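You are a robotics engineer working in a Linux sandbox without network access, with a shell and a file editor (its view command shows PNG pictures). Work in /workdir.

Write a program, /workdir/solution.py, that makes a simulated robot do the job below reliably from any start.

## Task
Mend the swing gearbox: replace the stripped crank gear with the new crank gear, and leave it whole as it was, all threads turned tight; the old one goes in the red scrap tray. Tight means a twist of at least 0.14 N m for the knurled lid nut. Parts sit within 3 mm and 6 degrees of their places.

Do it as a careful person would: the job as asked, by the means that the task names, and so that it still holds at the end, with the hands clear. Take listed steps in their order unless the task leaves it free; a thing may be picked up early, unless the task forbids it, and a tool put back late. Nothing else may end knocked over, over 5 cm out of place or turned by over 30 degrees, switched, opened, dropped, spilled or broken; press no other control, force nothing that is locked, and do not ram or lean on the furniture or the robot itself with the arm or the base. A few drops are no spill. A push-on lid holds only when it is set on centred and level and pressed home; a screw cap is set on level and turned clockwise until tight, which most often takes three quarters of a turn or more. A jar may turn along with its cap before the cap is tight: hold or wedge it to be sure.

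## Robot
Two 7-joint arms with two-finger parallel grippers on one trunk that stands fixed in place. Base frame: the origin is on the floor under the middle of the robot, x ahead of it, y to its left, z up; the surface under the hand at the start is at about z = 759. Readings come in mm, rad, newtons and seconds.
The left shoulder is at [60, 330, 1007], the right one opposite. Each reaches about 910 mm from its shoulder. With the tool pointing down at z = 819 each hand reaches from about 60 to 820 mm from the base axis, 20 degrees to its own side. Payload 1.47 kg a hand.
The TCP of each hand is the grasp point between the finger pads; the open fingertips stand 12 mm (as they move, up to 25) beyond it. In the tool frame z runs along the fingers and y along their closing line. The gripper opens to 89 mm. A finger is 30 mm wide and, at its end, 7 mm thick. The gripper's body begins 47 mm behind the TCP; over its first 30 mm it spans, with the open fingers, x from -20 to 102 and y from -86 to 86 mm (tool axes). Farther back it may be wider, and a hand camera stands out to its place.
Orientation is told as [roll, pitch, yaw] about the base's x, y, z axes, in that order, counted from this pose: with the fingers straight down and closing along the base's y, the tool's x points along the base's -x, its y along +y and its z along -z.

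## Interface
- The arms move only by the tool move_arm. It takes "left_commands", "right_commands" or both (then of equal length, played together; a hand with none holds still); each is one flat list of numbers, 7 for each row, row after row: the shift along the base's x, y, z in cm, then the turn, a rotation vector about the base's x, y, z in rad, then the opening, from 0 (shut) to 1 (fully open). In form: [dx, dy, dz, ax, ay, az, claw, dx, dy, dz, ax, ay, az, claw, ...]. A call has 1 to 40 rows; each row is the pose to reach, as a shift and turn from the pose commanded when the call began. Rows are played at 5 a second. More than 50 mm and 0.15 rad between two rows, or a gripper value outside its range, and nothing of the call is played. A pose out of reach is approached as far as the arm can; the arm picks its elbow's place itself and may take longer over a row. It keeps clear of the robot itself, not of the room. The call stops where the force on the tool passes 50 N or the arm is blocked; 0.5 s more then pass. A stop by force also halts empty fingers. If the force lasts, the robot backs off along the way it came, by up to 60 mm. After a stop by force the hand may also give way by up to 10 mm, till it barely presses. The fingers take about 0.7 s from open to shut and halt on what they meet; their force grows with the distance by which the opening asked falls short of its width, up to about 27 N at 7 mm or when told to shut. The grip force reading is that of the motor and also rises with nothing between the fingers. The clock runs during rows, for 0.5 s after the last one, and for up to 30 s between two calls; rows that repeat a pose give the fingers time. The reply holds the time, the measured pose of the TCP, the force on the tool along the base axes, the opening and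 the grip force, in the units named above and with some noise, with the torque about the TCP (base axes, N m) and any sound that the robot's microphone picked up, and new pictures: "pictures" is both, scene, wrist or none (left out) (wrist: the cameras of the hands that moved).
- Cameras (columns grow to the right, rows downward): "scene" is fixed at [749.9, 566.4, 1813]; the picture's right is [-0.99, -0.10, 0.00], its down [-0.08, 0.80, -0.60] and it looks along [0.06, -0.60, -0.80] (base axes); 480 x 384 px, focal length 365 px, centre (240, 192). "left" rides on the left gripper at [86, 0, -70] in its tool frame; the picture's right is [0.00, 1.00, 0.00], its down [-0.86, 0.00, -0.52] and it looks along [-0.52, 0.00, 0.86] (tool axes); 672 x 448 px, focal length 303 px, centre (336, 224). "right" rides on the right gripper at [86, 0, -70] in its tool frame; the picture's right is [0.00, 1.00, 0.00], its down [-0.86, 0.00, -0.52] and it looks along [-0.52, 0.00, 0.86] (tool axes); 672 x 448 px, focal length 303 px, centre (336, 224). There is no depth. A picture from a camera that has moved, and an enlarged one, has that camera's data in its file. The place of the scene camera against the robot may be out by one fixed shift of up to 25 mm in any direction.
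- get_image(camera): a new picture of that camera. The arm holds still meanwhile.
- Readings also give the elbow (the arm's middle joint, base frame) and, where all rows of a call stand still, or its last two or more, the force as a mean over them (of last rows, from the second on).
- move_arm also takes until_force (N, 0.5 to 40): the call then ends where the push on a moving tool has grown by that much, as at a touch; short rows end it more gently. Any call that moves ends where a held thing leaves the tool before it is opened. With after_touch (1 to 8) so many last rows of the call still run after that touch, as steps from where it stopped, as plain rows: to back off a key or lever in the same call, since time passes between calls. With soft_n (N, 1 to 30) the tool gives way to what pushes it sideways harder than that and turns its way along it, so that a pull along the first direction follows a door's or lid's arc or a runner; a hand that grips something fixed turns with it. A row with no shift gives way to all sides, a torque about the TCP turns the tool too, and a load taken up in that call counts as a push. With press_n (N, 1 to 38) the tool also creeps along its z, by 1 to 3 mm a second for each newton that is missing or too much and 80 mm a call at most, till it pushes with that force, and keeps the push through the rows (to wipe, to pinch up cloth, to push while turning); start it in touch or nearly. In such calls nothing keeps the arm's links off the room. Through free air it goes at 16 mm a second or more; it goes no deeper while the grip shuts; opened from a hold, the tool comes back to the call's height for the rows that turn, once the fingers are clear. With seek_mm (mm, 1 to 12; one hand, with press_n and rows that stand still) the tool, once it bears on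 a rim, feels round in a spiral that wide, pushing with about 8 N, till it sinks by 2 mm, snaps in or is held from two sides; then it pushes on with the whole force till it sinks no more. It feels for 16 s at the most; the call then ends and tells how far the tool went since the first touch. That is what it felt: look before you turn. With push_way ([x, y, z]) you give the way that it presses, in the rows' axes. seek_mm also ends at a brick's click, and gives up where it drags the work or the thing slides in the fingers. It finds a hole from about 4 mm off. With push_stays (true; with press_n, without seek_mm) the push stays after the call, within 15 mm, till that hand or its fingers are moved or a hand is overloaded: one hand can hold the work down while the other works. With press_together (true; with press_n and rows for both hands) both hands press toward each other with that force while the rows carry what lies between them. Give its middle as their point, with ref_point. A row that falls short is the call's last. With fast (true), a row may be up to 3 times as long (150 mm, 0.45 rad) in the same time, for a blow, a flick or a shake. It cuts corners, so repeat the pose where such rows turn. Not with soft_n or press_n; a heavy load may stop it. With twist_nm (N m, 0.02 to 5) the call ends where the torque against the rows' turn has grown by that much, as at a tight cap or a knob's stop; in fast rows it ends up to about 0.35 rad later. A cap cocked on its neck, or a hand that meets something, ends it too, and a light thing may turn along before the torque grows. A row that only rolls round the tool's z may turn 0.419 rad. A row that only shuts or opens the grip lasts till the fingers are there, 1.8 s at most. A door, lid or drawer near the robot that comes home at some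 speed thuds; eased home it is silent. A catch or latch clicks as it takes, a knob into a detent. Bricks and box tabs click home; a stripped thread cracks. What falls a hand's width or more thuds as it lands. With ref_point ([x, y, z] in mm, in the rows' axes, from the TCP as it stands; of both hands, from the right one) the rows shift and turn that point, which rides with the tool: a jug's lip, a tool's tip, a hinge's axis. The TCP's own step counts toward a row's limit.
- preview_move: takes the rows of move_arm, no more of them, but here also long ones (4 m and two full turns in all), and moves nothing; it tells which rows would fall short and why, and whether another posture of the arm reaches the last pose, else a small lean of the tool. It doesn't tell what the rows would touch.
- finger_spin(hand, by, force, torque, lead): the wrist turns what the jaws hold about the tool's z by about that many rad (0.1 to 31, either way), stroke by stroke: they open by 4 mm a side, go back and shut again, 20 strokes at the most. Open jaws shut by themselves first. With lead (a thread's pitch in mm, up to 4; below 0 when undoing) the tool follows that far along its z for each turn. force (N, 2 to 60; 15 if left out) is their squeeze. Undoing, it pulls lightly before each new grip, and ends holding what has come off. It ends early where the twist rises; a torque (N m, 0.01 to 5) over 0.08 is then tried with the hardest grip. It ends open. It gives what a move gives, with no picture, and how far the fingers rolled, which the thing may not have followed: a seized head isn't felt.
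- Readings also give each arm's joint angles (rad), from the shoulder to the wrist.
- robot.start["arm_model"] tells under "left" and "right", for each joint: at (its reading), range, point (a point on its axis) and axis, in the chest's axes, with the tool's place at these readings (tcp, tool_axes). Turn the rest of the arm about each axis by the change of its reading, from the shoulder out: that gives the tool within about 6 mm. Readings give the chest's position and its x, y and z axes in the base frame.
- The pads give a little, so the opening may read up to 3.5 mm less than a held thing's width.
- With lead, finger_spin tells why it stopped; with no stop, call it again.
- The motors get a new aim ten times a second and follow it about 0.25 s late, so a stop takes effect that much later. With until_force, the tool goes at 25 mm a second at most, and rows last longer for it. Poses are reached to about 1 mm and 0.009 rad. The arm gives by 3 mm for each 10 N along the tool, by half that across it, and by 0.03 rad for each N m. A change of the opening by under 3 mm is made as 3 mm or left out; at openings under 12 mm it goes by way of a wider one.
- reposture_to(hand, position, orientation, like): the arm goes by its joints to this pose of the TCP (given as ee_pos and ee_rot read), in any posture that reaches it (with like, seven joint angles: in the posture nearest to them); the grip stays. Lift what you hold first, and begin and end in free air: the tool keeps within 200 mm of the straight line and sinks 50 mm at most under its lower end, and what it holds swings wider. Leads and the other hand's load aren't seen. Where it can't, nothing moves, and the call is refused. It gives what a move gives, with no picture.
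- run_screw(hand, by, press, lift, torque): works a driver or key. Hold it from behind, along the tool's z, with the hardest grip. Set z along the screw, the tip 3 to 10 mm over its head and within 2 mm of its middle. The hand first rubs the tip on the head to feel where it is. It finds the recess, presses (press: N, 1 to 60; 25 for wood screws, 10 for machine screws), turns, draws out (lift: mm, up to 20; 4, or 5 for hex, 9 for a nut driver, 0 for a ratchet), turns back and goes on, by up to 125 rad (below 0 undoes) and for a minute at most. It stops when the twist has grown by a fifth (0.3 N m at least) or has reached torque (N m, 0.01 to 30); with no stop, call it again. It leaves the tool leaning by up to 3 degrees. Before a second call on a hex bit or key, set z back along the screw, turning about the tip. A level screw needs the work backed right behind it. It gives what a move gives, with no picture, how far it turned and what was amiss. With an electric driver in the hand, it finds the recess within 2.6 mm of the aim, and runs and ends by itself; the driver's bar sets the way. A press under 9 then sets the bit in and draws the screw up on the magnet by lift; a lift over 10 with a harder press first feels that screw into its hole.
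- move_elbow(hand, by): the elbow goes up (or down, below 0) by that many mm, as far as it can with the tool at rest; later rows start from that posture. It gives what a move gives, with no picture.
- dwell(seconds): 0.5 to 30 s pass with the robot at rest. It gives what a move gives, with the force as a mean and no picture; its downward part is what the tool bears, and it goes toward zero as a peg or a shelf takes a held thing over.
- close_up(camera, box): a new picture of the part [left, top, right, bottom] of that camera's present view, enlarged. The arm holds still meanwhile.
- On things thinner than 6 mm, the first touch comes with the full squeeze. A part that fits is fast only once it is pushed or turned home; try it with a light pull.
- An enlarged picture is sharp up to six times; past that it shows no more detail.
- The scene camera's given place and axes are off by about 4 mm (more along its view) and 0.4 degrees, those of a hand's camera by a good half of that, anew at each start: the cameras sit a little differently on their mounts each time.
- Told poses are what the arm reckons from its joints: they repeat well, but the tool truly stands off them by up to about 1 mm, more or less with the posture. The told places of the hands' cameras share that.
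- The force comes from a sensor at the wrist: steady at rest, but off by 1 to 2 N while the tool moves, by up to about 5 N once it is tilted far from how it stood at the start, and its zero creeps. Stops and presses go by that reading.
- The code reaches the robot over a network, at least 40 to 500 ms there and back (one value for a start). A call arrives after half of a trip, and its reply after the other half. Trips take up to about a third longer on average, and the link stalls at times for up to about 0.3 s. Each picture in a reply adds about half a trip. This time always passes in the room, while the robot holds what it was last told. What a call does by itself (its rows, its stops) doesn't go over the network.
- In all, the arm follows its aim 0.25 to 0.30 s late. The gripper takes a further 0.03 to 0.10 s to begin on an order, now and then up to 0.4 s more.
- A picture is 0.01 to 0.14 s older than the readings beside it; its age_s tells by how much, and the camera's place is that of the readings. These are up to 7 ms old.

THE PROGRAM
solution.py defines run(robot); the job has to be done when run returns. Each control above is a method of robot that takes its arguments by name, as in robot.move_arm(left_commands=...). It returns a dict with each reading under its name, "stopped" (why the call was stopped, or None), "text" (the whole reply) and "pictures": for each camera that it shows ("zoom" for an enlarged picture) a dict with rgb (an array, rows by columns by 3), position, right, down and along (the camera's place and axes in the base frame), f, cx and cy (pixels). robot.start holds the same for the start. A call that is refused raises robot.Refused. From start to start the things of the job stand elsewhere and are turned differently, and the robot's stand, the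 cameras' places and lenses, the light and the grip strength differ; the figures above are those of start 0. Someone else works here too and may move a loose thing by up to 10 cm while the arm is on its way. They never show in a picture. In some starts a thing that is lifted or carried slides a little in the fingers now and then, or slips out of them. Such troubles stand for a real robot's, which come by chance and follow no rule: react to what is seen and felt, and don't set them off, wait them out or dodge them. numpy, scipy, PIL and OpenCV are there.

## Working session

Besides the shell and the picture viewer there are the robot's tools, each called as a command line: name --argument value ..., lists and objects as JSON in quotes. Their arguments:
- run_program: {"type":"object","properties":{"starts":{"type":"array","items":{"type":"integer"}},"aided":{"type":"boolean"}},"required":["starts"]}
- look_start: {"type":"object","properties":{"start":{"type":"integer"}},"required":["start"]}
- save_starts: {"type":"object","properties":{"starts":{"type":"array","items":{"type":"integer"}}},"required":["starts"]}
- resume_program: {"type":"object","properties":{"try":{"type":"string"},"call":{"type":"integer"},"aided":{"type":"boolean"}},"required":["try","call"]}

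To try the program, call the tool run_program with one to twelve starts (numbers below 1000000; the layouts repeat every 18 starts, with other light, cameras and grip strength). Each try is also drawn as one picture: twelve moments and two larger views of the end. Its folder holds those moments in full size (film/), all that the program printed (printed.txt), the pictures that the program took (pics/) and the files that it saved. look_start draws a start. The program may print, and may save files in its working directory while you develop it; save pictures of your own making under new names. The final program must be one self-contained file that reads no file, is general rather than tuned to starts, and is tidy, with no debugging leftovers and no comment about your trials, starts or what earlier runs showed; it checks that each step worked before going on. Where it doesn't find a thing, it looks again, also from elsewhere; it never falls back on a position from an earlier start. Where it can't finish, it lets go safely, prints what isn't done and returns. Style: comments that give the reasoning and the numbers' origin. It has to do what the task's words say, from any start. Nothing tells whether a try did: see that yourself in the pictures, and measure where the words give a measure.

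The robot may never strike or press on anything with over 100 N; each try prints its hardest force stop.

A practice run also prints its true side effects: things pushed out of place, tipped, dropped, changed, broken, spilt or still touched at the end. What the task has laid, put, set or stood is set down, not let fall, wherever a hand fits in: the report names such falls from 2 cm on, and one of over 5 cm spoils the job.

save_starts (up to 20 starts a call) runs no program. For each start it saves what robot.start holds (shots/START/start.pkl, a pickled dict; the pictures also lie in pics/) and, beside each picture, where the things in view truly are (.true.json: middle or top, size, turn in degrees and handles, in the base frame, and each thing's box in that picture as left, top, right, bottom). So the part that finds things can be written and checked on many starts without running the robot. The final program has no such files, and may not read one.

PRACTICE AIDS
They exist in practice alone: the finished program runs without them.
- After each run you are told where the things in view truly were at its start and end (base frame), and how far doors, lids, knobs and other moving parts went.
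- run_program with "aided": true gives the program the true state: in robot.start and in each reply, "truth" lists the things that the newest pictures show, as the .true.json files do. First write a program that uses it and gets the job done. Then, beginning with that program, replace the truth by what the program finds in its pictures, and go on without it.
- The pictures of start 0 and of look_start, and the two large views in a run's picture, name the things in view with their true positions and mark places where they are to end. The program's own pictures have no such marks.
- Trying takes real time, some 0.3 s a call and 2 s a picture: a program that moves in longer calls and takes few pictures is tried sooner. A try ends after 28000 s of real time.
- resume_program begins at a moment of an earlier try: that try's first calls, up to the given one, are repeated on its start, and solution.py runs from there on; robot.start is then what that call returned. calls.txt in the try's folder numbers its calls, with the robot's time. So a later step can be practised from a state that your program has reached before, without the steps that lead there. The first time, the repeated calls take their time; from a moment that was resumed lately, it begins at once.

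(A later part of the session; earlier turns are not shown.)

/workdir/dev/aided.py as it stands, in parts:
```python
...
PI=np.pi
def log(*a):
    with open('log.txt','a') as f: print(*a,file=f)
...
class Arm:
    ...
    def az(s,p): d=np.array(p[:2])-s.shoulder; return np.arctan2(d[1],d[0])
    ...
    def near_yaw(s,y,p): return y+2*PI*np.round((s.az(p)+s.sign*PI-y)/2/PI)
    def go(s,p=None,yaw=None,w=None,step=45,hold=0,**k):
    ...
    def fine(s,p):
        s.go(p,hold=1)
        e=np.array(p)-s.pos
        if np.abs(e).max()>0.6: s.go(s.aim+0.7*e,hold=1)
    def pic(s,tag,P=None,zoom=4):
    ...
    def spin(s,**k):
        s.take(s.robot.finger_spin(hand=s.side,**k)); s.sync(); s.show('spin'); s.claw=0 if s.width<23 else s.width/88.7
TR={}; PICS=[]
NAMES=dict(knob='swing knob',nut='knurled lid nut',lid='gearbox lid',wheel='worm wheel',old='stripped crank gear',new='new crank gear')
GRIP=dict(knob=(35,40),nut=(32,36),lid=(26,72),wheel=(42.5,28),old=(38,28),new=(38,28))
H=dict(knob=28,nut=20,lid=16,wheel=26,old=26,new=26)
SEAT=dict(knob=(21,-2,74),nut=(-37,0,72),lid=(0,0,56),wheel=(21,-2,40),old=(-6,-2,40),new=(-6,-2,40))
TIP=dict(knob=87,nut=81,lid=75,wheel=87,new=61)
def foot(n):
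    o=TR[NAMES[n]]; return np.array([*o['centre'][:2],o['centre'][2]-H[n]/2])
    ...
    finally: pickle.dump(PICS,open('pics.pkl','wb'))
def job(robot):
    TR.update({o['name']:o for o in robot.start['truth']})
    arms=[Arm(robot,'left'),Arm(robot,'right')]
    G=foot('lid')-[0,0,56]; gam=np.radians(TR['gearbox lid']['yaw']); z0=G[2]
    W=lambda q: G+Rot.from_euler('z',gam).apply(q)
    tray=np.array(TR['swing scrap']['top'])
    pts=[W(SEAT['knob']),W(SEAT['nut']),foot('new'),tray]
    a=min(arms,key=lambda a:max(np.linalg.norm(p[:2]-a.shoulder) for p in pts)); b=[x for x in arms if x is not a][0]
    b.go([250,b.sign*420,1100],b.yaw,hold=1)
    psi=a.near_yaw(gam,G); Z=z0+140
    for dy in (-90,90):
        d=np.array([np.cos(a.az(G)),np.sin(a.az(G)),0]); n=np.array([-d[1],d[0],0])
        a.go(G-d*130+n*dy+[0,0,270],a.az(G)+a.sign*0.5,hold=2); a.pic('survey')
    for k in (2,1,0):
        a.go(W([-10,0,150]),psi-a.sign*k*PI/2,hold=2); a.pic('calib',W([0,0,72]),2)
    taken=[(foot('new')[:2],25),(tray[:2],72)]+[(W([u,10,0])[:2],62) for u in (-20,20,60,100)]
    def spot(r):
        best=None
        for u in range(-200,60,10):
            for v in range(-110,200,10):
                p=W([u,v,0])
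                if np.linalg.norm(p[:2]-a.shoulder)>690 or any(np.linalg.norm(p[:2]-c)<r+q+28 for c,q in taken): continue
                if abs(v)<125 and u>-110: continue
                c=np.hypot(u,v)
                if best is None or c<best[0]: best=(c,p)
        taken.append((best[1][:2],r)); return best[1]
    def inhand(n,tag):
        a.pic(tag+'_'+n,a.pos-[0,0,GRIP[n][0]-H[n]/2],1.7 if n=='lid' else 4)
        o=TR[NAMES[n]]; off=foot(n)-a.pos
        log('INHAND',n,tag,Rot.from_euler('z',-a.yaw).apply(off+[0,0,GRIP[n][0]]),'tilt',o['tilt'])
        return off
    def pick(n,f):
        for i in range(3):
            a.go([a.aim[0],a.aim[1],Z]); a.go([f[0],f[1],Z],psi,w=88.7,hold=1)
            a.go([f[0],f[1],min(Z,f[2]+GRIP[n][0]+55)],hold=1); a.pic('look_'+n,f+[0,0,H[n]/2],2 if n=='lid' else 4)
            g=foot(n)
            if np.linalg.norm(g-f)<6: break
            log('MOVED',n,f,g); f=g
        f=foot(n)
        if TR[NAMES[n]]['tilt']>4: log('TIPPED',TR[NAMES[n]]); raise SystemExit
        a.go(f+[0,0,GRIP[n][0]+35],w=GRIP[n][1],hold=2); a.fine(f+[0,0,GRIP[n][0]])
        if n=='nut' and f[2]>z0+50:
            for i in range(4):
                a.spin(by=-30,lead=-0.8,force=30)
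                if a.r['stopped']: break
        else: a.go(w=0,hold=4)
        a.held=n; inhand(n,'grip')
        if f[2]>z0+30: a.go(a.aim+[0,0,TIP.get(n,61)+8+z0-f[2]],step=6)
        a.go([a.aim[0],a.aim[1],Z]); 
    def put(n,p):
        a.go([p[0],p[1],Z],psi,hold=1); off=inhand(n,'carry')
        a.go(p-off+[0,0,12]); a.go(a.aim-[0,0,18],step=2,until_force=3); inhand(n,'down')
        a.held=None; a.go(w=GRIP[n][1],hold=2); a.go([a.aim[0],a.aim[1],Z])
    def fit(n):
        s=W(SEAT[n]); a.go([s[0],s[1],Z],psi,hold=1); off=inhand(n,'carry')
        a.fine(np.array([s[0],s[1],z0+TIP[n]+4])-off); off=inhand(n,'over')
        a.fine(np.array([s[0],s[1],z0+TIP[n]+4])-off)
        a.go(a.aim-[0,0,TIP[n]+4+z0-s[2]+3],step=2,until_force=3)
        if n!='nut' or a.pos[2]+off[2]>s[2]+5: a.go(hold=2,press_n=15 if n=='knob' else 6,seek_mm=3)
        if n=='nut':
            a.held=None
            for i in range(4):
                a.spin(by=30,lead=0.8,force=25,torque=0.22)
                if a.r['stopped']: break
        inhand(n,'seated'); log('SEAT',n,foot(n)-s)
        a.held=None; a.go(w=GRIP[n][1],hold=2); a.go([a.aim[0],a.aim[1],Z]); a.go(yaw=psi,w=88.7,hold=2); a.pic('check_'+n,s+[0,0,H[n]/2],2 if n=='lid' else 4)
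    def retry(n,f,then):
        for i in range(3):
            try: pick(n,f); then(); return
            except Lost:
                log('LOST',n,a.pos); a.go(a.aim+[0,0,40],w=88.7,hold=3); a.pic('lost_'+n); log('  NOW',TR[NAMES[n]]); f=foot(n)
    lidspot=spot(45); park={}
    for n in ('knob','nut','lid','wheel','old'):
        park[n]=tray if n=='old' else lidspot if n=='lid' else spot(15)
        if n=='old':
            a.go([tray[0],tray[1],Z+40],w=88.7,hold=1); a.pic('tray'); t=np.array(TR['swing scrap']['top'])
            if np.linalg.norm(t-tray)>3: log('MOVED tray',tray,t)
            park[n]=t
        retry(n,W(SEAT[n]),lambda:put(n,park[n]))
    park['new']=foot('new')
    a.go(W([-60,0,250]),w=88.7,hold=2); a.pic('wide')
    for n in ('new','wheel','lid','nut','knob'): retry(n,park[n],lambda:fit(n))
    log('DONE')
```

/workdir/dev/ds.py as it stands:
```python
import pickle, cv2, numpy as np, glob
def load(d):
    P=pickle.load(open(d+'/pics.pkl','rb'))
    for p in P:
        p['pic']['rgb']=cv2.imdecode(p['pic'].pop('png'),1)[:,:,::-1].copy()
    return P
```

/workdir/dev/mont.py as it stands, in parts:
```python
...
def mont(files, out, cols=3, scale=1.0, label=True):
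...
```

View /workdir/v/a.png

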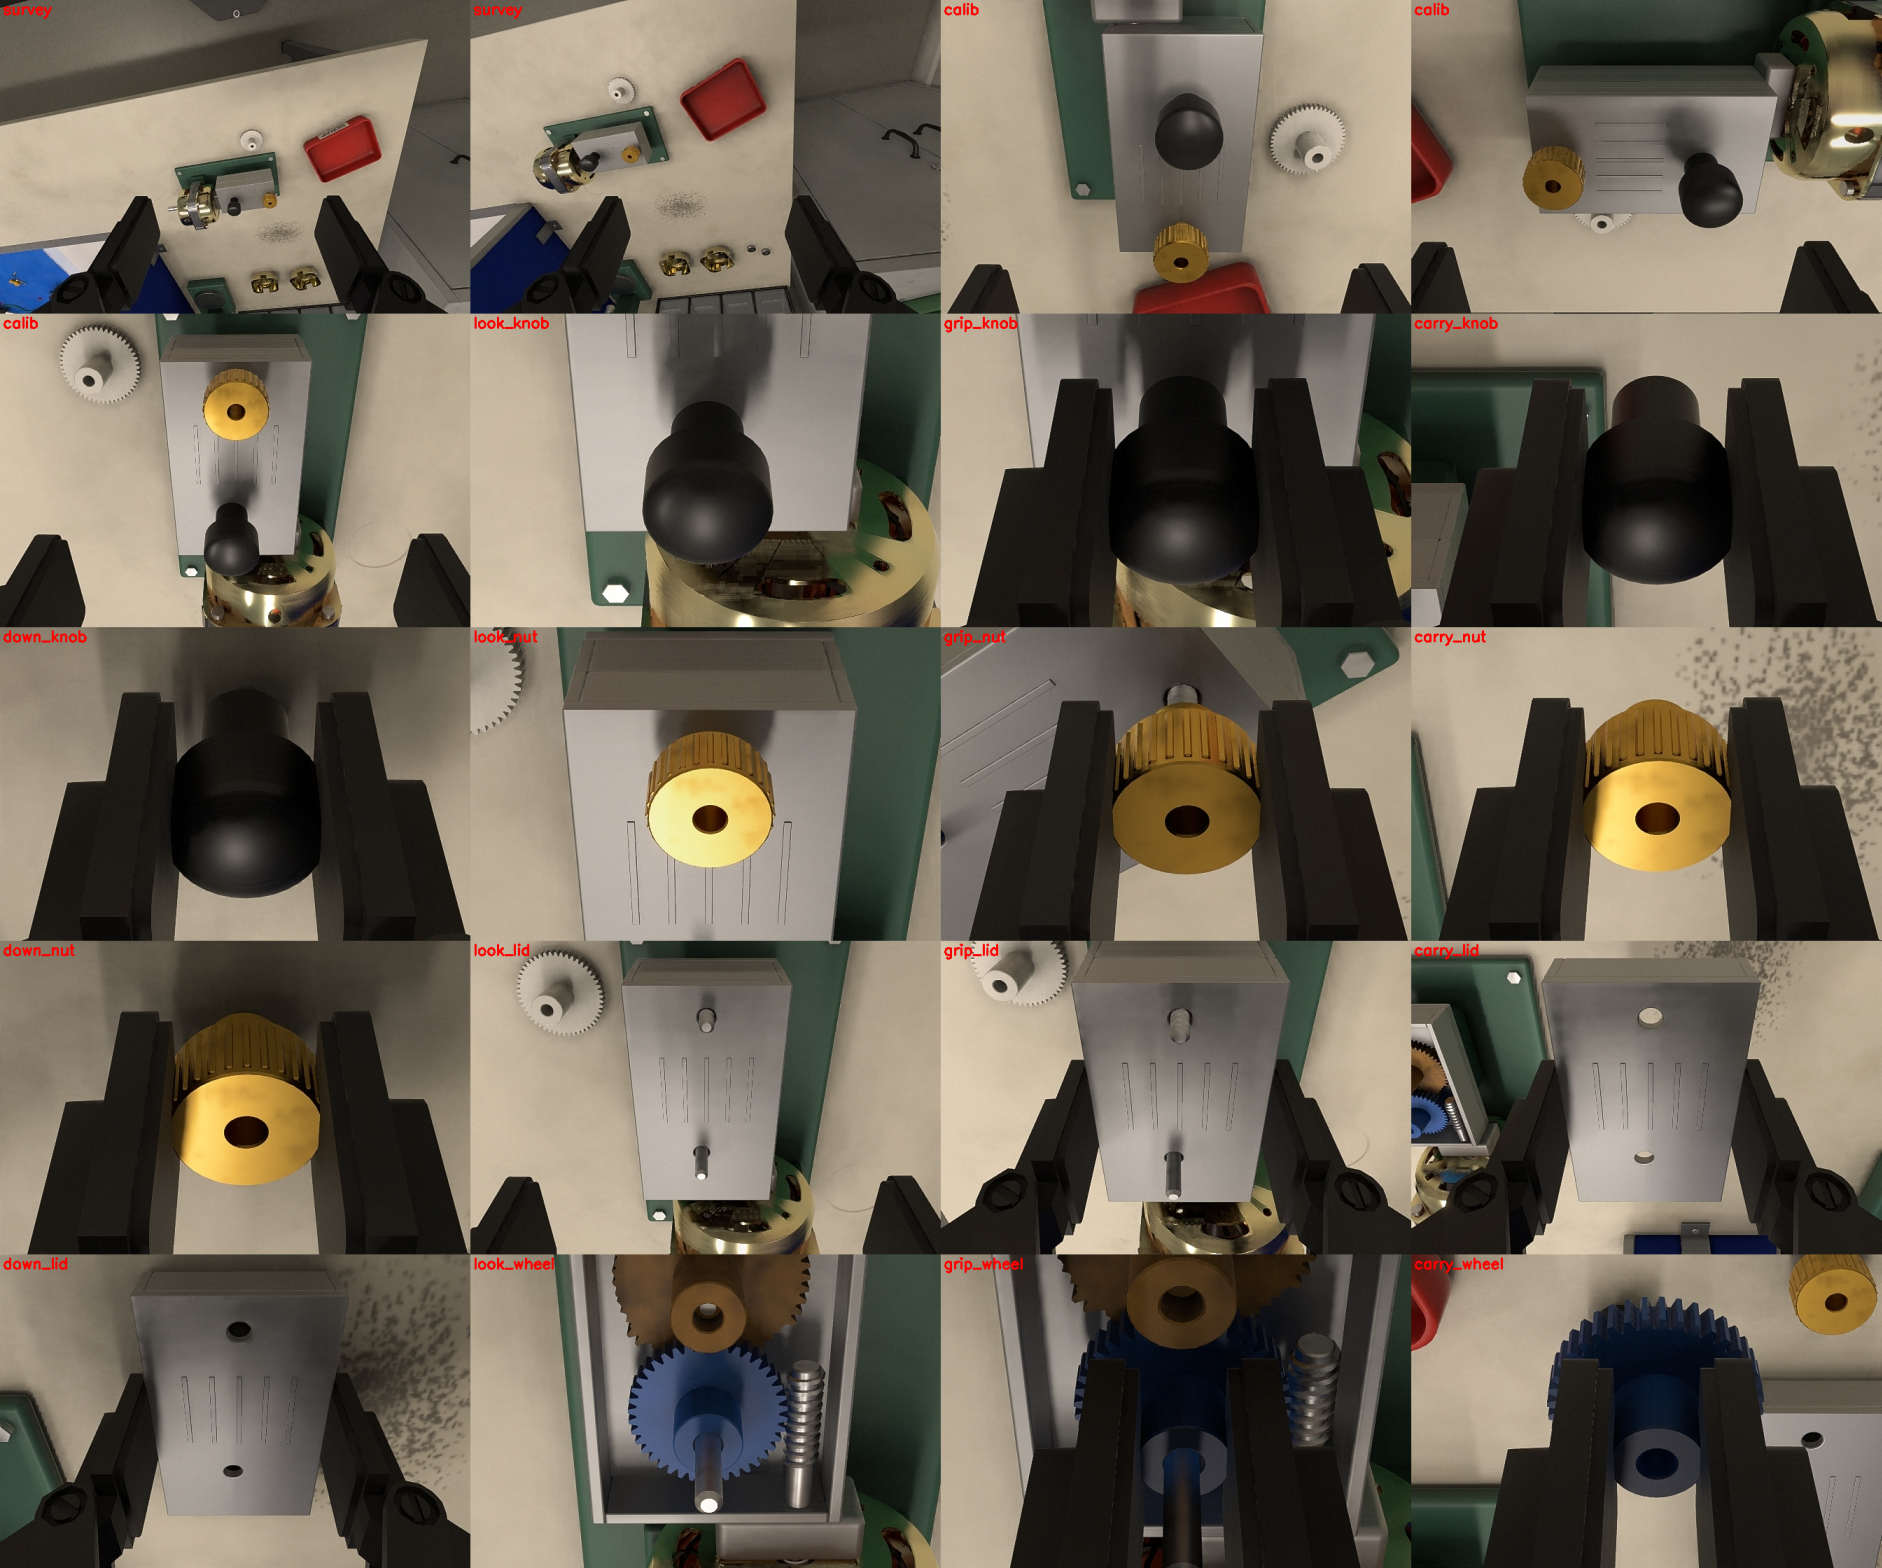

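```bash
cd /workdir && cat > /tmp/m.py <<'E'
import sys; sys.path.insert(0,'dev')
from ds import *; from mont import mont
P=load('runs/022_start2')
ims=[]
for p in P[20:]:
    if p['tag'].startswith('carry_') and p['tag']!='carry_new': continue
    im=p['pic']['rgb'][:,:,::-1].copy(); cv2.putText(im,p['tag'],(4,20),0,0.7,(0,0,255),2); ims.append(im)
mont(ims,'v/a.png',6,0.5)
E
python /tmp/m.py
```

```text
(no output)
```

View /workdir/v/a.png

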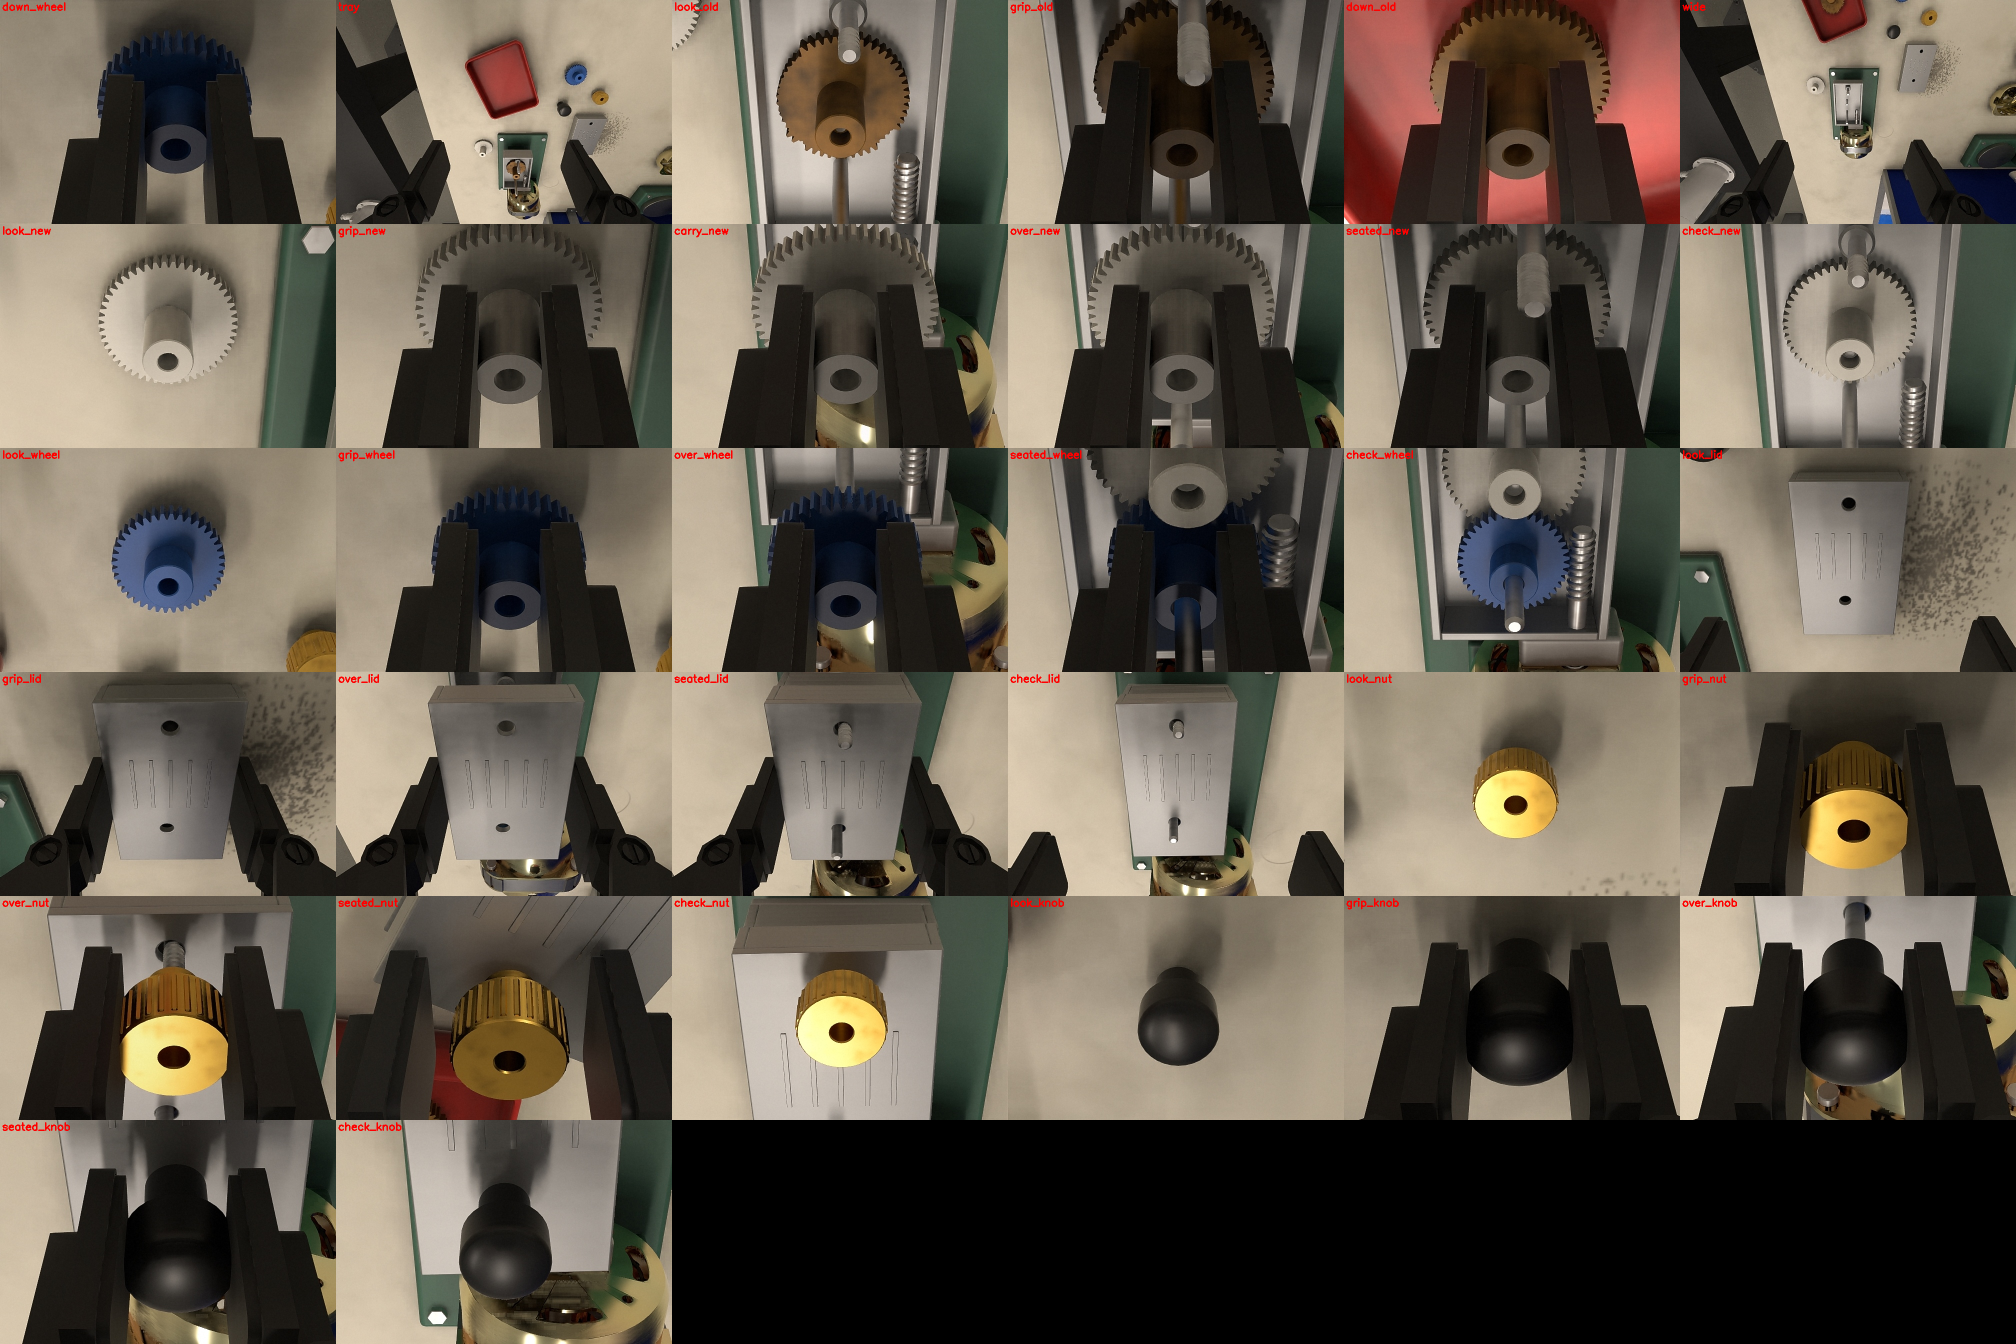

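```bash
cd /workdir && cat > /tmp/m.py <<'E'
import sys; sys.path.insert(0,'dev')
from ds import *; from mont import mont
from scipy.spatial.transform import Rotation as Rot
P=load('runs/022_start2')
def ortho(p,G,g,z,s=0.5,ext=(-120,170,-90,110)):
    u,v=np.meshgrid(np.arange(ext[0],ext[1],s),np.arange(ext[3],ext[2],-s))
    W=G+Rot.from_euler('z',g).apply(np.stack([u.ravel(),v.ravel(),np.full(u.size,z)],1))
    d=W-p['position']; zz=d@np.array(p['along'])
    x=p['cx']+p['f']*(d@np.array(p['right']))/zz; y=p['cy']+p['f']*(d@np.array(p['down']))/zz
    im=cv2.remap(p['rgb'][:,:,::-1].copy(),(x.reshape(u.shape)-.5).astype('f4'),(y.reshape(u.shape)-.5).astype('f4'),cv2.INTER_CUBIC)
    for a in range(-100,170,50): cv2.line(im,(int((a-ext[0])/s),0),(int((a-ext[0])/s),999),(255,255,0),1)
    for a in range(-50,110,50): cv2.line(im,(0,int((ext[3]-a)/s)),(999,int((ext[3]-a)/s)),(255,255,0),1)
    return im
G=np.array([510,-42,759.])
ims=[ortho(P[i]['pic'],G,-np.pi/2,z) for i in (0,1,26) for z in (8,50)]
mont(ims,'v/a.png',2,1.3)
import pickle
s=pickle.load(open('shots/0/start.pkl','rb')); print(s.keys()); print(s['text'][:1500])
E
python /tmp/m.py
```

```text
dict_keys(['stopped', 'text', 'clock', 'left_ee_pos', 'left_ee_rot', 'left_ft_force', 'left_moment', 'left_width', 'left_finger_force', 'left_joint angles', 'left_elbow', 'right_ee_pos', 'right_ee_rot', 'right_ft_force', 'right_moment', 'right_width', 'right_finger_force', 'right_joint angles', 'right_elbow', 'chest position', 'chest axes', 'pictures', 'arm_model'])
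clock: 0.0
left_ee_pos: [368.9, 131.3, 1137.8]
left_ee_rot: [0.0, 0.0, 0.0]
left_ft_force: [0.0, 0.0, 0.0]
left_moment: [0.0, 0.0, 0.0]
left_width: 88.7
left_finger_force: 0.0
left_joint angles: [0.932, -0.363, -0.276, 1.897, -0.098, 1.595, -2.471]
left_elbow: [38.0, 383.9, 1299.0]
right_ee_pos: [411.8, -212.0, 1079.3]
right_ee_rot: [-0.002, -0.002, 0.0]
right_ft_force: [0.0, 0.0, 0.0]
right_moment: [0.0, 0.0, 0.0]
right_width: 88.7
right_finger_force: 0.2
right_joint angles: [1.381, -0.578, -0.782, 2.061, -0.396, 1.518, -2.433]
right_elbow: [71.8, -463.9, 1273.1]
chest position: [-0.2, -0.0, 1007.0]
chest axes: [[1.0, -0.0002, 0.0], [0.0002, 1.0, 0.0], [0.0, 0.0, 1.0]]
```

View /workdir/v/a.png

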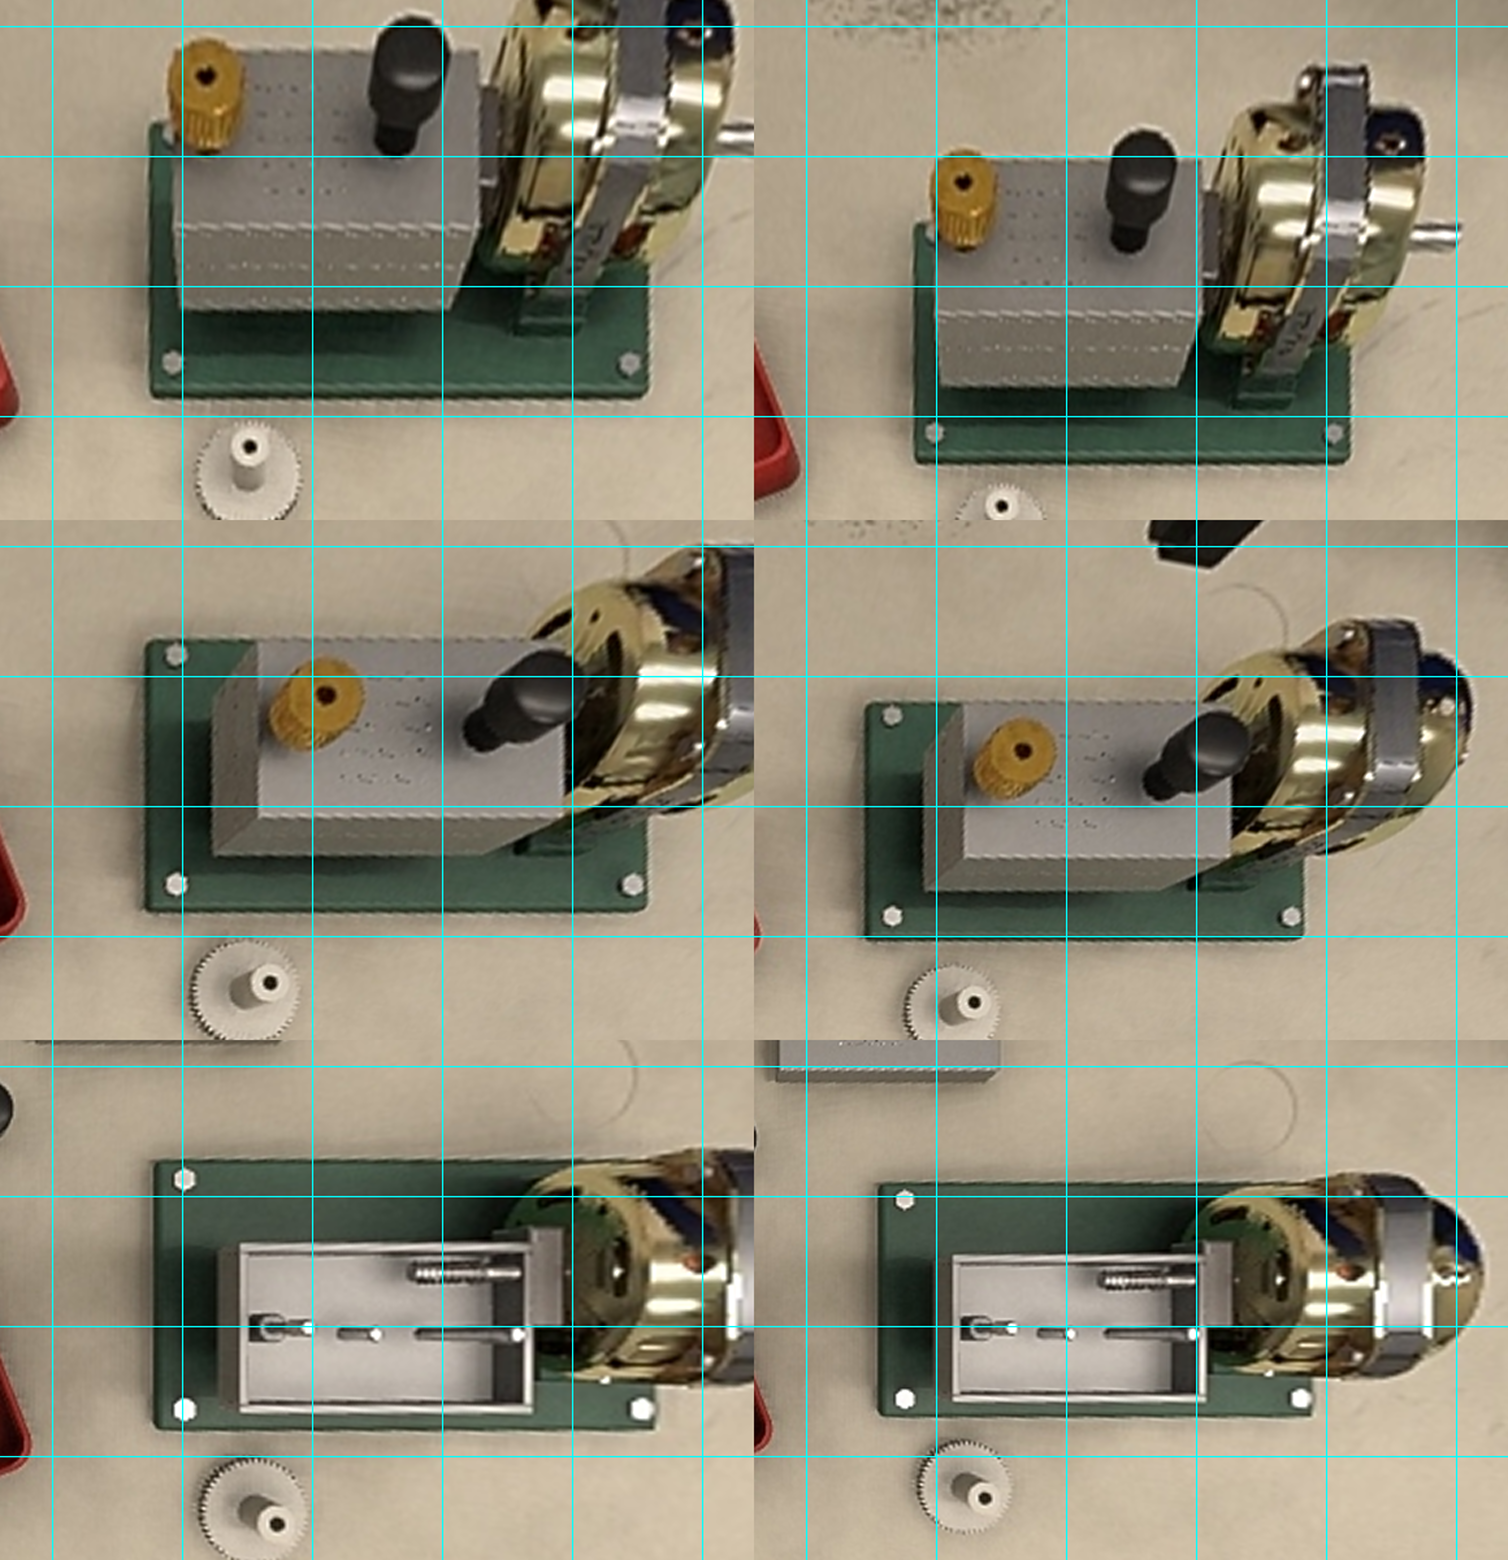

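```bash
cd /workdir && python - <<'E'
s=open('dev/aided.py').read()
i=s.index('def job(robot):')
s=s[:i]+'''def job(robot):
    rng=np.random.default_rng(int(robot.start['pictures']['scene']['rgb'].sum()))
    TR.update({o['name']:o for o in robot.start['truth']})
    arms=[Arm(robot,'left'),Arm(robot,'right')]
    G=foot('lid')-[0,0,56]; gam=np.radians(TR['gearbox lid']['yaw']); z0=G[2]
    W=lambda q: G+Rot.from_euler('z',gam).apply(q)
    tray=np.array(TR['swing scrap']['top'])
    pts=[W(SEAT['knob']),W(SEAT['nut']),foot('new'),tray]
    a=min(arms,key=lambda a:max(np.linalg.norm(p[:2]-a.shoulder) for p in pts)); b=[x for x in arms if x is not a][0]
    log('ARM',a.side,[[int(np.linalg.norm(p[:2]-x.shoulder)) for p in pts] for x in arms],a.yaw)
    b.go([250,b.sign*420,1100],b.yaw,hold=1)
    psi=a.near_yaw(gam,G); Z=z0+140
    def clamp(p):
        p=np.array(p,float); d=p[:2]-a.shoulder; r=np.sqrt(649**2-(p[2]-760)**2)+60
        p[:2]=a.shoulder+d*min(1,r/np.linalg.norm(d)); return p
    def survey(tag):
        for u in (-120,40): a.go(clamp(W([u,0,290])),psi,w=88.7,hold=2); a.pic(tag)
    survey('survey')
    for k in (2,1,0):
        a.go(W([-10,0,150]),psi-a.sign*k*PI/2,hold=2); a.pic('calib',W([0,0,72]),2)
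    gu,gv=np.meshgrid(np.arange(-60,151,5.),np.arange(-40,66,5.)); gu,gv=gu.ravel(),gv.ravel()
    plate=W(np.stack([gu,gv,0*gu],1))[:,:2]; tall=plate[(gu>-50)&(gv>-30)&((gv<30)|(gu>45))]
    tu,tv=np.meshgrid(np.arange(-55,56,5.),np.arange(-45,46,5.))
    def disc(c,r):
        x,y=np.meshgrid(np.arange(-r,r+1,4.),np.arange(-r,r+1,4.)); k=np.hypot(x,y)<=r; return np.stack([x[k],y[k]],1)+c[:2]
    low={'plate':plate,'new':disc(foot('new'),20),'tray':tray[:2]+Rot.from_euler('z',np.radians(TR['red scrap tray']['yaw'])).apply(np.stack([tu.ravel(),tv.ravel(),0*tu.ravel()],1))[:,:2]}
    def gap(P,p,yaw,x0,x1,hy):
        d=P-p[:2]; x=-(d[:,0]*np.cos(yaw)+d[:,1]*np.sin(yaw)); y=-d[:,0]*np.sin(yaw)+d[:,1]*np.cos(yaw)
        return np.hypot(np.maximum(0,np.maximum(x0-x,x-x1)),np.maximum(0,abs(y)-hy)).min()
    def clear(n,p,yaw):
        P=np.vstack([v for k,v in low.items() if k!=n and not (n=='old' and k=='tray')])
        hx,hy=(48,52) if n=='lid' else (19,34)
        return min(gap(P,p,yaw,-hx,hx,hy),gap(tall,p,yaw,-20,102,86))
    def yaws(p): return [y for y in psi+np.arange(-8,9)*PI/4 if abs(y-a.az(p)-a.sign*PI)<2.7]
    def spot(n):
        c=[]
        for u in range(-200,100,10):
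            for v in range(-120,200,10):
                p=W([u,v,0])
                if np.linalg.norm(p[:2]-a.shoulder)>690: continue
                c+=[(np.hypot(u,v)+12*abs(y-psi),u,v,y) for y in yaws(p)]
        for _,u,v,y in sorted(c):
            p=W([u,v,0])
            if clear(n,p,y)>14: break
        low[n]=disc(p,56 if n=='lid' else 18); log('SPOT',n,u,v,y-psi); return p,y
    def inhand(n,tag):
        a.pic(tag+'_'+n,a.pos-[0,0,GRIP[n][0]-H[n]/2],1.7 if n=='lid' else 3.3)
        o=TR[NAMES[n]]; off=foot(n)-a.pos
        log('INHAND',n,tag,Rot.from_euler('z',-a.yaw).apply(off+[0,0,GRIP[n][0]]),'tilt',o['tilt'])
        return off
    def pick(n,f):
        for i in range(3):
            if n=='lid': y=a.near_yaw(np.radians(TR[NAMES[n]]['yaw']),f)
            elif f[2]>z0+30: y=psi
            else: y=max(yaws(f),key=lambda y:min(clear(n,f,y),14)-abs(y-psi))+(rng.uniform(-.2,.2) if n=='wheel' else 0)
            a.go([a.aim[0],a.aim[1],Z]); a.go([f[0],f[1],Z],y,w=88.7,hold=1)
            a.go([f[0],f[1],min(Z,f[2]+GRIP[n][0]+55)],hold=1); a.pic('look_'+n,f+[0,0,H[n]/2],2 if n=='lid' else 3.3)
            g=foot(n)
            if np.linalg.norm(g-f)>=6 or not any(o['name']==NAMES[n] for o in PICS[-1]['truth']):
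                a.go(clamp([f[0],f[1],z0+260]),hold=2); a.pic('wide'); g=foot(n)
            if np.linalg.norm(g-f)<6: break
            log('MOVED',n,f,g,TR[NAMES[n]]); f=g
        f=foot(n)
        if TR[NAMES[n]]['tilt']>4: log('TIPPED',TR[NAMES[n]]); raise Stop()
        a.go(f+[0,0,GRIP[n][0]+35],w=GRIP[n][1],hold=2)
        a.pic('near_'+n,f+[0,0,H[n]/2],1.7 if n=='lid' else 3.3)
        if np.linalg.norm(foot(n)-f)>4: log('MOVED late',n,f,foot(n)); return pick(n,foot(n))
        a.fine(f+[0,0,GRIP[n][0]])
        if n=='nut' and f[2]>z0+50:
            for i in range(4):
                a.spin(by=-30,lead=-0.8,force=30)
                if a.r['stopped']: break
        else: a.go(w=0,hold=4)
        a.held=n; inhand(n,'grip')
        if f[2]>z0+30: a.go(a.aim+[0,0,TIP.get(n,61)+8+z0-f[2]],step=6)
        a.go([a.aim[0],a.aim[1],Z]); 
    def put(n,p,y):
        a.go([p[0],p[1],Z],y,hold=1); off=inhand(n,'carry')
        a.go(p-off+[0,0,12]); a.go(a.aim-[0,0,18],step=2,until_force=3); inhand(n,'down')
        a.held=None; a.go(w=GRIP[n][1],hold=2); a.go([a.aim[0],a.aim[1],Z])
    def fit(n):
        s=W(SEAT[n]); a.go([s[0],s[1],Z],psi,hold=1); off=inhand(n,'carry')
        a.fine(np.array([s[0],s[1],z0+TIP[n]+4])-off); off=inhand(n,'over')
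        a.fine(np.array([s[0],s[1],z0+TIP[n]+4])-off)
        a.go(a.aim-[0,0,TIP[n]+4+z0-s[2]+3],step=2,until_force=3)
        if a.pos[2]+off[2]>s[2]+(5 if n=='nut' else 2) or n=='knob': a.go(hold=2,press_n=15 if n=='knob' else 6,seek_mm=3)
        if n=='nut':
            a.held=None
            for i in range(4):
                a.spin(by=30,lead=0.8,force=25,torque=0.22)
                if a.r['stopped']: break
        inhand(n,'seated'); log('SEAT',n,foot(n)-s)
        a.held=None; a.go(w=GRIP[n][1],hold=2); a.go([a.aim[0],a.aim[1],Z]); a.go(yaw=psi,w=88.7,hold=2); a.pic('check_'+n,s+[0,0,H[n]/2],2 if n=='lid' else 3.3)
        if np.abs(foot(n)-s).max()>2.5: log('BADSEAT',n,TR[NAMES[n]]); raise Stop()
    def retry(n,f,then):
        for i in range(3):
            try: pick(n,f); then(); return
            except Lost:
                log('LOST',n,a.pos-G); a.go([a.aim[0],a.aim[1],Z],w=88.7,hold=3); a.pic('lost_'+n); survey('lostwide_'+n); log('  NOW',foot(n)-G,TR[NAMES[n]]); f=foot(n)
    park={n:spot(n) for n in ('lid','wheel','nut','knob')}
    p,y=park['lid']; a.go(p+[0,0,140],y,w=0,hold=1); a.go(p+[0,0,36],hold=1); a.go(a.aim-[0,0,20],step=2,until_force=2); a.go(hold=1); log('TOUCH',a.pos[2]-z0,a.force); a.go(p+[0,0,140],w=88.7)
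    def scrap():
        t=tray
        for i in range(3):
            y=max(yaws(t),key=lambda y:min(gap(tall,t,y,-20,102,86),14)-abs(y-psi))
            a.go([t[0],t[1],Z],y,hold=1); a.pic('tray'); t2=np.array(TR['swing scrap']['top'])
            if np.linalg.norm(t2-t)<3: break
            log('MOVED tray',t,t2); t=t2
        put('old',t,y)
    try:
        for n in ('knob','nut','lid','wheel','old'):
            retry(n,W(SEAT[n]),scrap if n=='old' else lambda:put(n,*park[n]))
        park['new']=(foot('new'),0)
        survey('wide')
        for n in ('new','wheel','lid','nut','knob'): retry(n,park[n][0],lambda:fit(n))
        log('DONE')
    except Stop: pass
class Stop(Exception): pass
'''
open('dev/aided2.py','w').write(s)
E
cp dev/aided2.py solution.py; python -c "import ast;ast.parse(open('solution.py').read())"
cat > dev/ev.py <<'E'
import sys,glob,re,numpy as np
for d in sorted(glob.glob('runs/%s_*'%sys.argv[1])):
    print('==',d)
    try: L=open(d+'/log.txt').read().split('\n')
    except: continue
    last={}
    for l in L:
        if l.startswith('INHAND'):
            w=l.split(); v=np.array([float(x) for x in re.search(r'\[(.*)\]',l)[1].split()]); t=float(w[-1])
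            if w[2]=='grip': last[w[1]]=v
            elif np.abs(v-last[w[1]]).max()>2.2 or t>2: print(l,'from',last[w[1]])
        elif l.startswith(('ARM','MOVED','LOST','  NOW','TIPPED','BADSEAT','DONE','TOUCH')): print(l[:230])
        elif 'out of reach' in l or 'thud' in l or 'blocked' in l or 'passed' in l or 'left the tool' in l: print(l[:230])
E
```

```text
(no output)
```

run_program --starts '[0,1,3,4,6,7]' --aided true

```text
start 0: the program ran to its end; ended at 522 s after 238 calls; force stops 0; side effects: none; picture: runs/023_start0/film.png
truly, at the start (base frame, mm): new crank gear middle [647.0, 138.0, 772.0], turned 40.0 degrees; gearbox lid middle [610.0, -42.0, 823.0], turned -90.0 degrees; knurled lid nut middle [610.0, -5.0, 841.0], turned -90.0 degrees; swing knob middle [608.0, -63.0, 847.0], turned -90.0 degrees; swing scrap top [505.0, 47.0, 763.0], turned -92.0 degrees; red scrap tray middle [505.0, 47.0, 771.0], turned -92.0 degrees
truly, at the end (base frame, mm): worm wheel middle [608.0, -63.0, 812.0], turned -88.0 degrees; gearbox lid middle [611.0, -42.0, 823.0], turned -90.0 degrees; knurled lid nut middle [610.0, -5.0, 841.0], turned -117.0 degrees; swing knob middle [608.0, -63.0, 847.0], turned -90.0 degrees; stripped crank gear middle [505.0, 47.0, 776.0], turned -90.0 degrees; swing scrap top [505.0, 47.0, 763.0], turned -92.0 degrees; red scrap tray middle [505.0, 47.0, 771.0], turned -92.0 degrees; bare end shield middle [980.0, -50.0, 771.0], turned -90.0 degrees; bare end shield middle [980.0, 60.0, 771.0], turned -70.0 degrees; press ram middle [1015.0, -215.0, 923.0], slid to -0.0 (shut 0.0, open 44.0); new ball bearing middle [970.0, 150.0, 762.0], turned -90.0 degrees
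truly, parts that move: press ram slides from 0 (shut) to 44 (open) mm: -0 at the start, -0 to -0 on the way, -0 at the end

start 1: the program ran to its end; ended at 600 s after 271 calls; force stops 0; side effects: none; picture: runs/023_start1/film.png
truly, at the start (base frame, mm): new crank gear middle [674.0, 16.0, 772.0], turned -141.0 degrees; gearbox lid middle [610.0, -142.0, 823.0], turned -90.0 degrees; knurled lid nut middle [610.0, -105.0, 841.0], turned -90.0 degrees; swing knob middle [608.0, -163.0, 847.0], turned -90.0 degrees; swing scrap top [511.0, -113.0, 763.0], turned -101.0 degrees; red scrap tray middle [511.0, -113.0, 771.0], turned -101.0 degrees
truly, at the end (base frame, mm): new crank gear middle [737.0, -33.0, 772.0], turned -145.0 degrees; gearbox lid middle [611.0, -142.0, 823.0], turned -90.0 degrees; knurled lid nut middle [610.0, -105.0, 841.0], turned -118.0 degrees; swing knob middle [608.0, -163.0, 847.0], turned -90.0 degrees; stripped crank gear middle [510.0, -114.0, 776.0], turned -45.0 degrees; swing scrap top [511.0, -113.0, 763.0], turned -101.0 degrees; red scrap tray middle [511.0, -113.0, 771.0], turned -101.0 degrees; bare end shield middle [980.0, -150.0, 771.0], turned -90.0 degrees; bare end shield middle [980.0, -40.0, 771.0], turned -70.0 degrees; new ball bearing middle [970.0, 50.0, 762.0], turned -90.0 degrees
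truly, parts that move: press ram slides from 0 (shut) to 44 (open) mm: -0 at the start, -0 to -0 on the way, -0 at the end

start 3: the program ran to its end; ended at 510 s after 235 calls; force stops 0; side effects: none; picture: runs/023_start3/film.png
truly, at the start (base frame, mm): new crank gear middle [597.0, 90.0, 772.0], turned 138.0 degrees; gearbox lid middle [510.0, -92.0, 823.0], turned -90.0 degrees; knurled lid nut middle [510.0, -55.0, 841.0], turned -90.0 degrees; swing knob middle [508.0, -113.0, 847.0], turned -90.0 degrees; swing scrap top [502.0, 58.0, 763.0], turned 92.0 degrees; red scrap tray middle [502.0, 58.0, 771.0], turned 92.0 degrees
truly, at the end (base frame, mm): worm wheel middle [508.0, -113.0, 812.0], turned -90.0 degrees; gearbox lid middle [510.0, -92.0, 823.0], turned -90.0 degrees; knurled lid nut middle [510.0, -55.0, 841.0], turned -118.0 degrees; swing knob middle [508.0, -113.0, 847.0], turned -90.0 degrees; stripped crank gear middle [502.0, 58.0, 776.0], turned -90.0 degrees; swing scrap top [502.0, 58.0, 763.0], turned 92.0 degrees; red scrap tray middle [502.0, 58.0, 771.0], turned 92.0 degrees; bare end shield middle [880.0, -100.0, 771.0], turned -90.0 degrees; press ram middle [915.0, -265.0, 923.0], slid to -0.0 (shut 0.0, open 44.0); new ball bearing middle [870.0, 100.0, 762.0], turned -90.0 degrees
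truly, parts that move: press ram slides from 0 (shut) to 44 (open) mm: -0 at the start, -0 to -0 on the way, -0 at the end

start 4: the program ran to its end; ended at 504 s after 235 calls; force stops 0; side effects: none; picture: runs/023_start4/film.png
truly, at the start (base frame, mm): new crank gear middle [519.0, -99.0, 772.0], turned -85.0 degrees; gearbox lid middle [610.0, -142.0, 823.0], turned -90.0 degrees; knurled lid nut middle [610.0, -105.0, 841.0], turned -90.0 degrees; swing knob middle [608.0, -163.0, 847.0], turned -90.0 degrees; swing scrap top [572.0, 39.0, 763.0], turned 8.0 degrees; red scrap tray middle [572.0, 39.0, 771.0], turned 8.0 degrees
truly, at the end (base frame, mm): new crank gear middle [608.0, -136.0, 812.0], turned -132.0 degrees; gearbox lid middle [609.0, -142.0, 823.0], turned -90.0 degrees; knurled lid nut middle [610.0, -105.0, 841.0], turned -117.0 degrees; swing knob middle [608.0, -163.0, 847.0], turned -90.0 degrees; stripped crank gear middle [572.0, 39.0, 776.0], turned -90.0 degrees; swing scrap top [572.0, 39.0, 763.0], turned 8.0 degrees; red scrap tray middle [572.0, 39.0, 771.0], turned 8.0 degrees; bare end shield middle [980.0, -150.0, 771.0], turned -90.0 degrees; bare end shield middle [980.0, -40.0, 771.0], turned -70.0 degrees; press ram middle [1015.0, -315.0, 923.0], slid to -0.0 (shut 0.0, open 44.0); new ball bearing middle [970.0, 50.0, 762.0], turned -90.0 degrees
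truly, parts that move: press ram slides from 0 (shut) to 44 (open) mm: -0 at the start, -0 to -0 on the way, -0 at the end; press lever turns from 0 (shut) to 115 (open) degrees: -0 at the start, -0 to -0 on the way, -0 at the end

start 6: the program ran to its end; ended at 592 s after 273 calls; force stops 0; side effects: none; picture: runs/023_start6/film.png
truly, at the start (base frame, mm): new crank gear middle [515.0, 15.0, 772.0], turned -98.0 degrees; gearbox lid middle [610.0, -42.0, 823.0], turned -90.0 degrees; knurled lid nut middle [610.0, -5.0, 841.0], turned -90.0 degrees; swing knob middle [608.0, -63.0, 847.0], turned -90.0 degrees; swing scrap top [604.0, 146.0, 763.0], turned -51.0 degrees; red scrap tray middle [604.0, 146.0, 771.0], turned -51.0 degrees
truly, at the end (base frame, mm): new crank gear middle [608.0, -36.0, 812.0], turned -97.0 degrees; worm wheel middle [729.0, -2.0, 772.0], turned -90.0 degrees; gearbox lid middle [610.0, -42.0, 823.0], turned -90.0 degrees; knurled lid nut middle [610.0, -5.0, 841.0], turned -121.0 degrees; swing knob middle [608.0, -63.0, 847.0], turned -90.0 degrees; stripped crank gear middle [604.0, 145.0, 776.0], turned -90.0 degrees; swing scrap top [604.0, 146.0, 763.0], turned -51.0 degrees; red scrap tray middle [604.0, 146.0, 771.0], turned -51.0 degrees; bare end shield middle [980.0, -50.0, 771.0], turned -90.0 degrees; bare end shield middle [980.0, 60.0, 771.0], turned -70.0 degrees; press ram middle [1015.0, -215.0, 923.0], slid to -0.0 (shut 0.0, open 44.0); new ball bearing middle [970.0, 150.0, 762.0], turned -90.0 degrees
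truly, parts that move: press ram slides from 0 (shut) to 44 (open) mm: -0 at the start, -0 to -0 on the way, -0 at the end; press lever turns from 0 (shut) to 115 (open) degrees: -0 at the start, -0 to -0 on the way, -0 at the end

start 7: the program ran to its end; ended at 577 s after 266 calls; force stops 0; side effects: none; picture: runs/023_start7/film.png
truly, at the start (base frame, mm): new crank gear middle [633.0, 100.0, 772.0], turned 24.0 degrees; gearbox lid middle [560.0, -92.0, 823.0], turned -90.0 degrees; knurled lid nut middle [560.0, -55.0, 841.0], turned -90.0 degrees; swing knob middle [558.0, -113.0, 847.0], turned -90.0 degrees; swing scrap top [501.0, 35.0, 763.0], turned -87.0 degrees; red scrap tray middle [501.0, 35.0, 771.0], turned -87.0 degrees
truly, at the end (base frame, mm): new crank gear middle [558.0, -86.0, 812.0], turned -2.0 degrees; worm wheel middle [558.0, -113.0, 812.0], turned -91.0 degrees; gearbox lid middle [560.0, -92.0, 823.0], turned -90.0 degrees; knurled lid nut middle [560.0, -55.0, 841.0], turned -117.0 degrees; swing knob middle [558.0, -114.0, 849.0], turned -90.0 degrees; stripped crank gear middle [501.0, 34.0, 776.0], turned -90.0 degrees; swing scrap top [501.0, 35.0, 763.0], turned -87.0 degrees; red scrap tray middle [501.0, 35.0, 771.0], turned -87.0 degrees; bare end shield middle [930.0, -100.0, 771.0], turned -90.0 degrees
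truly, parts that move: press ram slides from 0 (shut) to 44 (open) mm: -0 at the start, -0 to -0 on the way, -0 at the end
```

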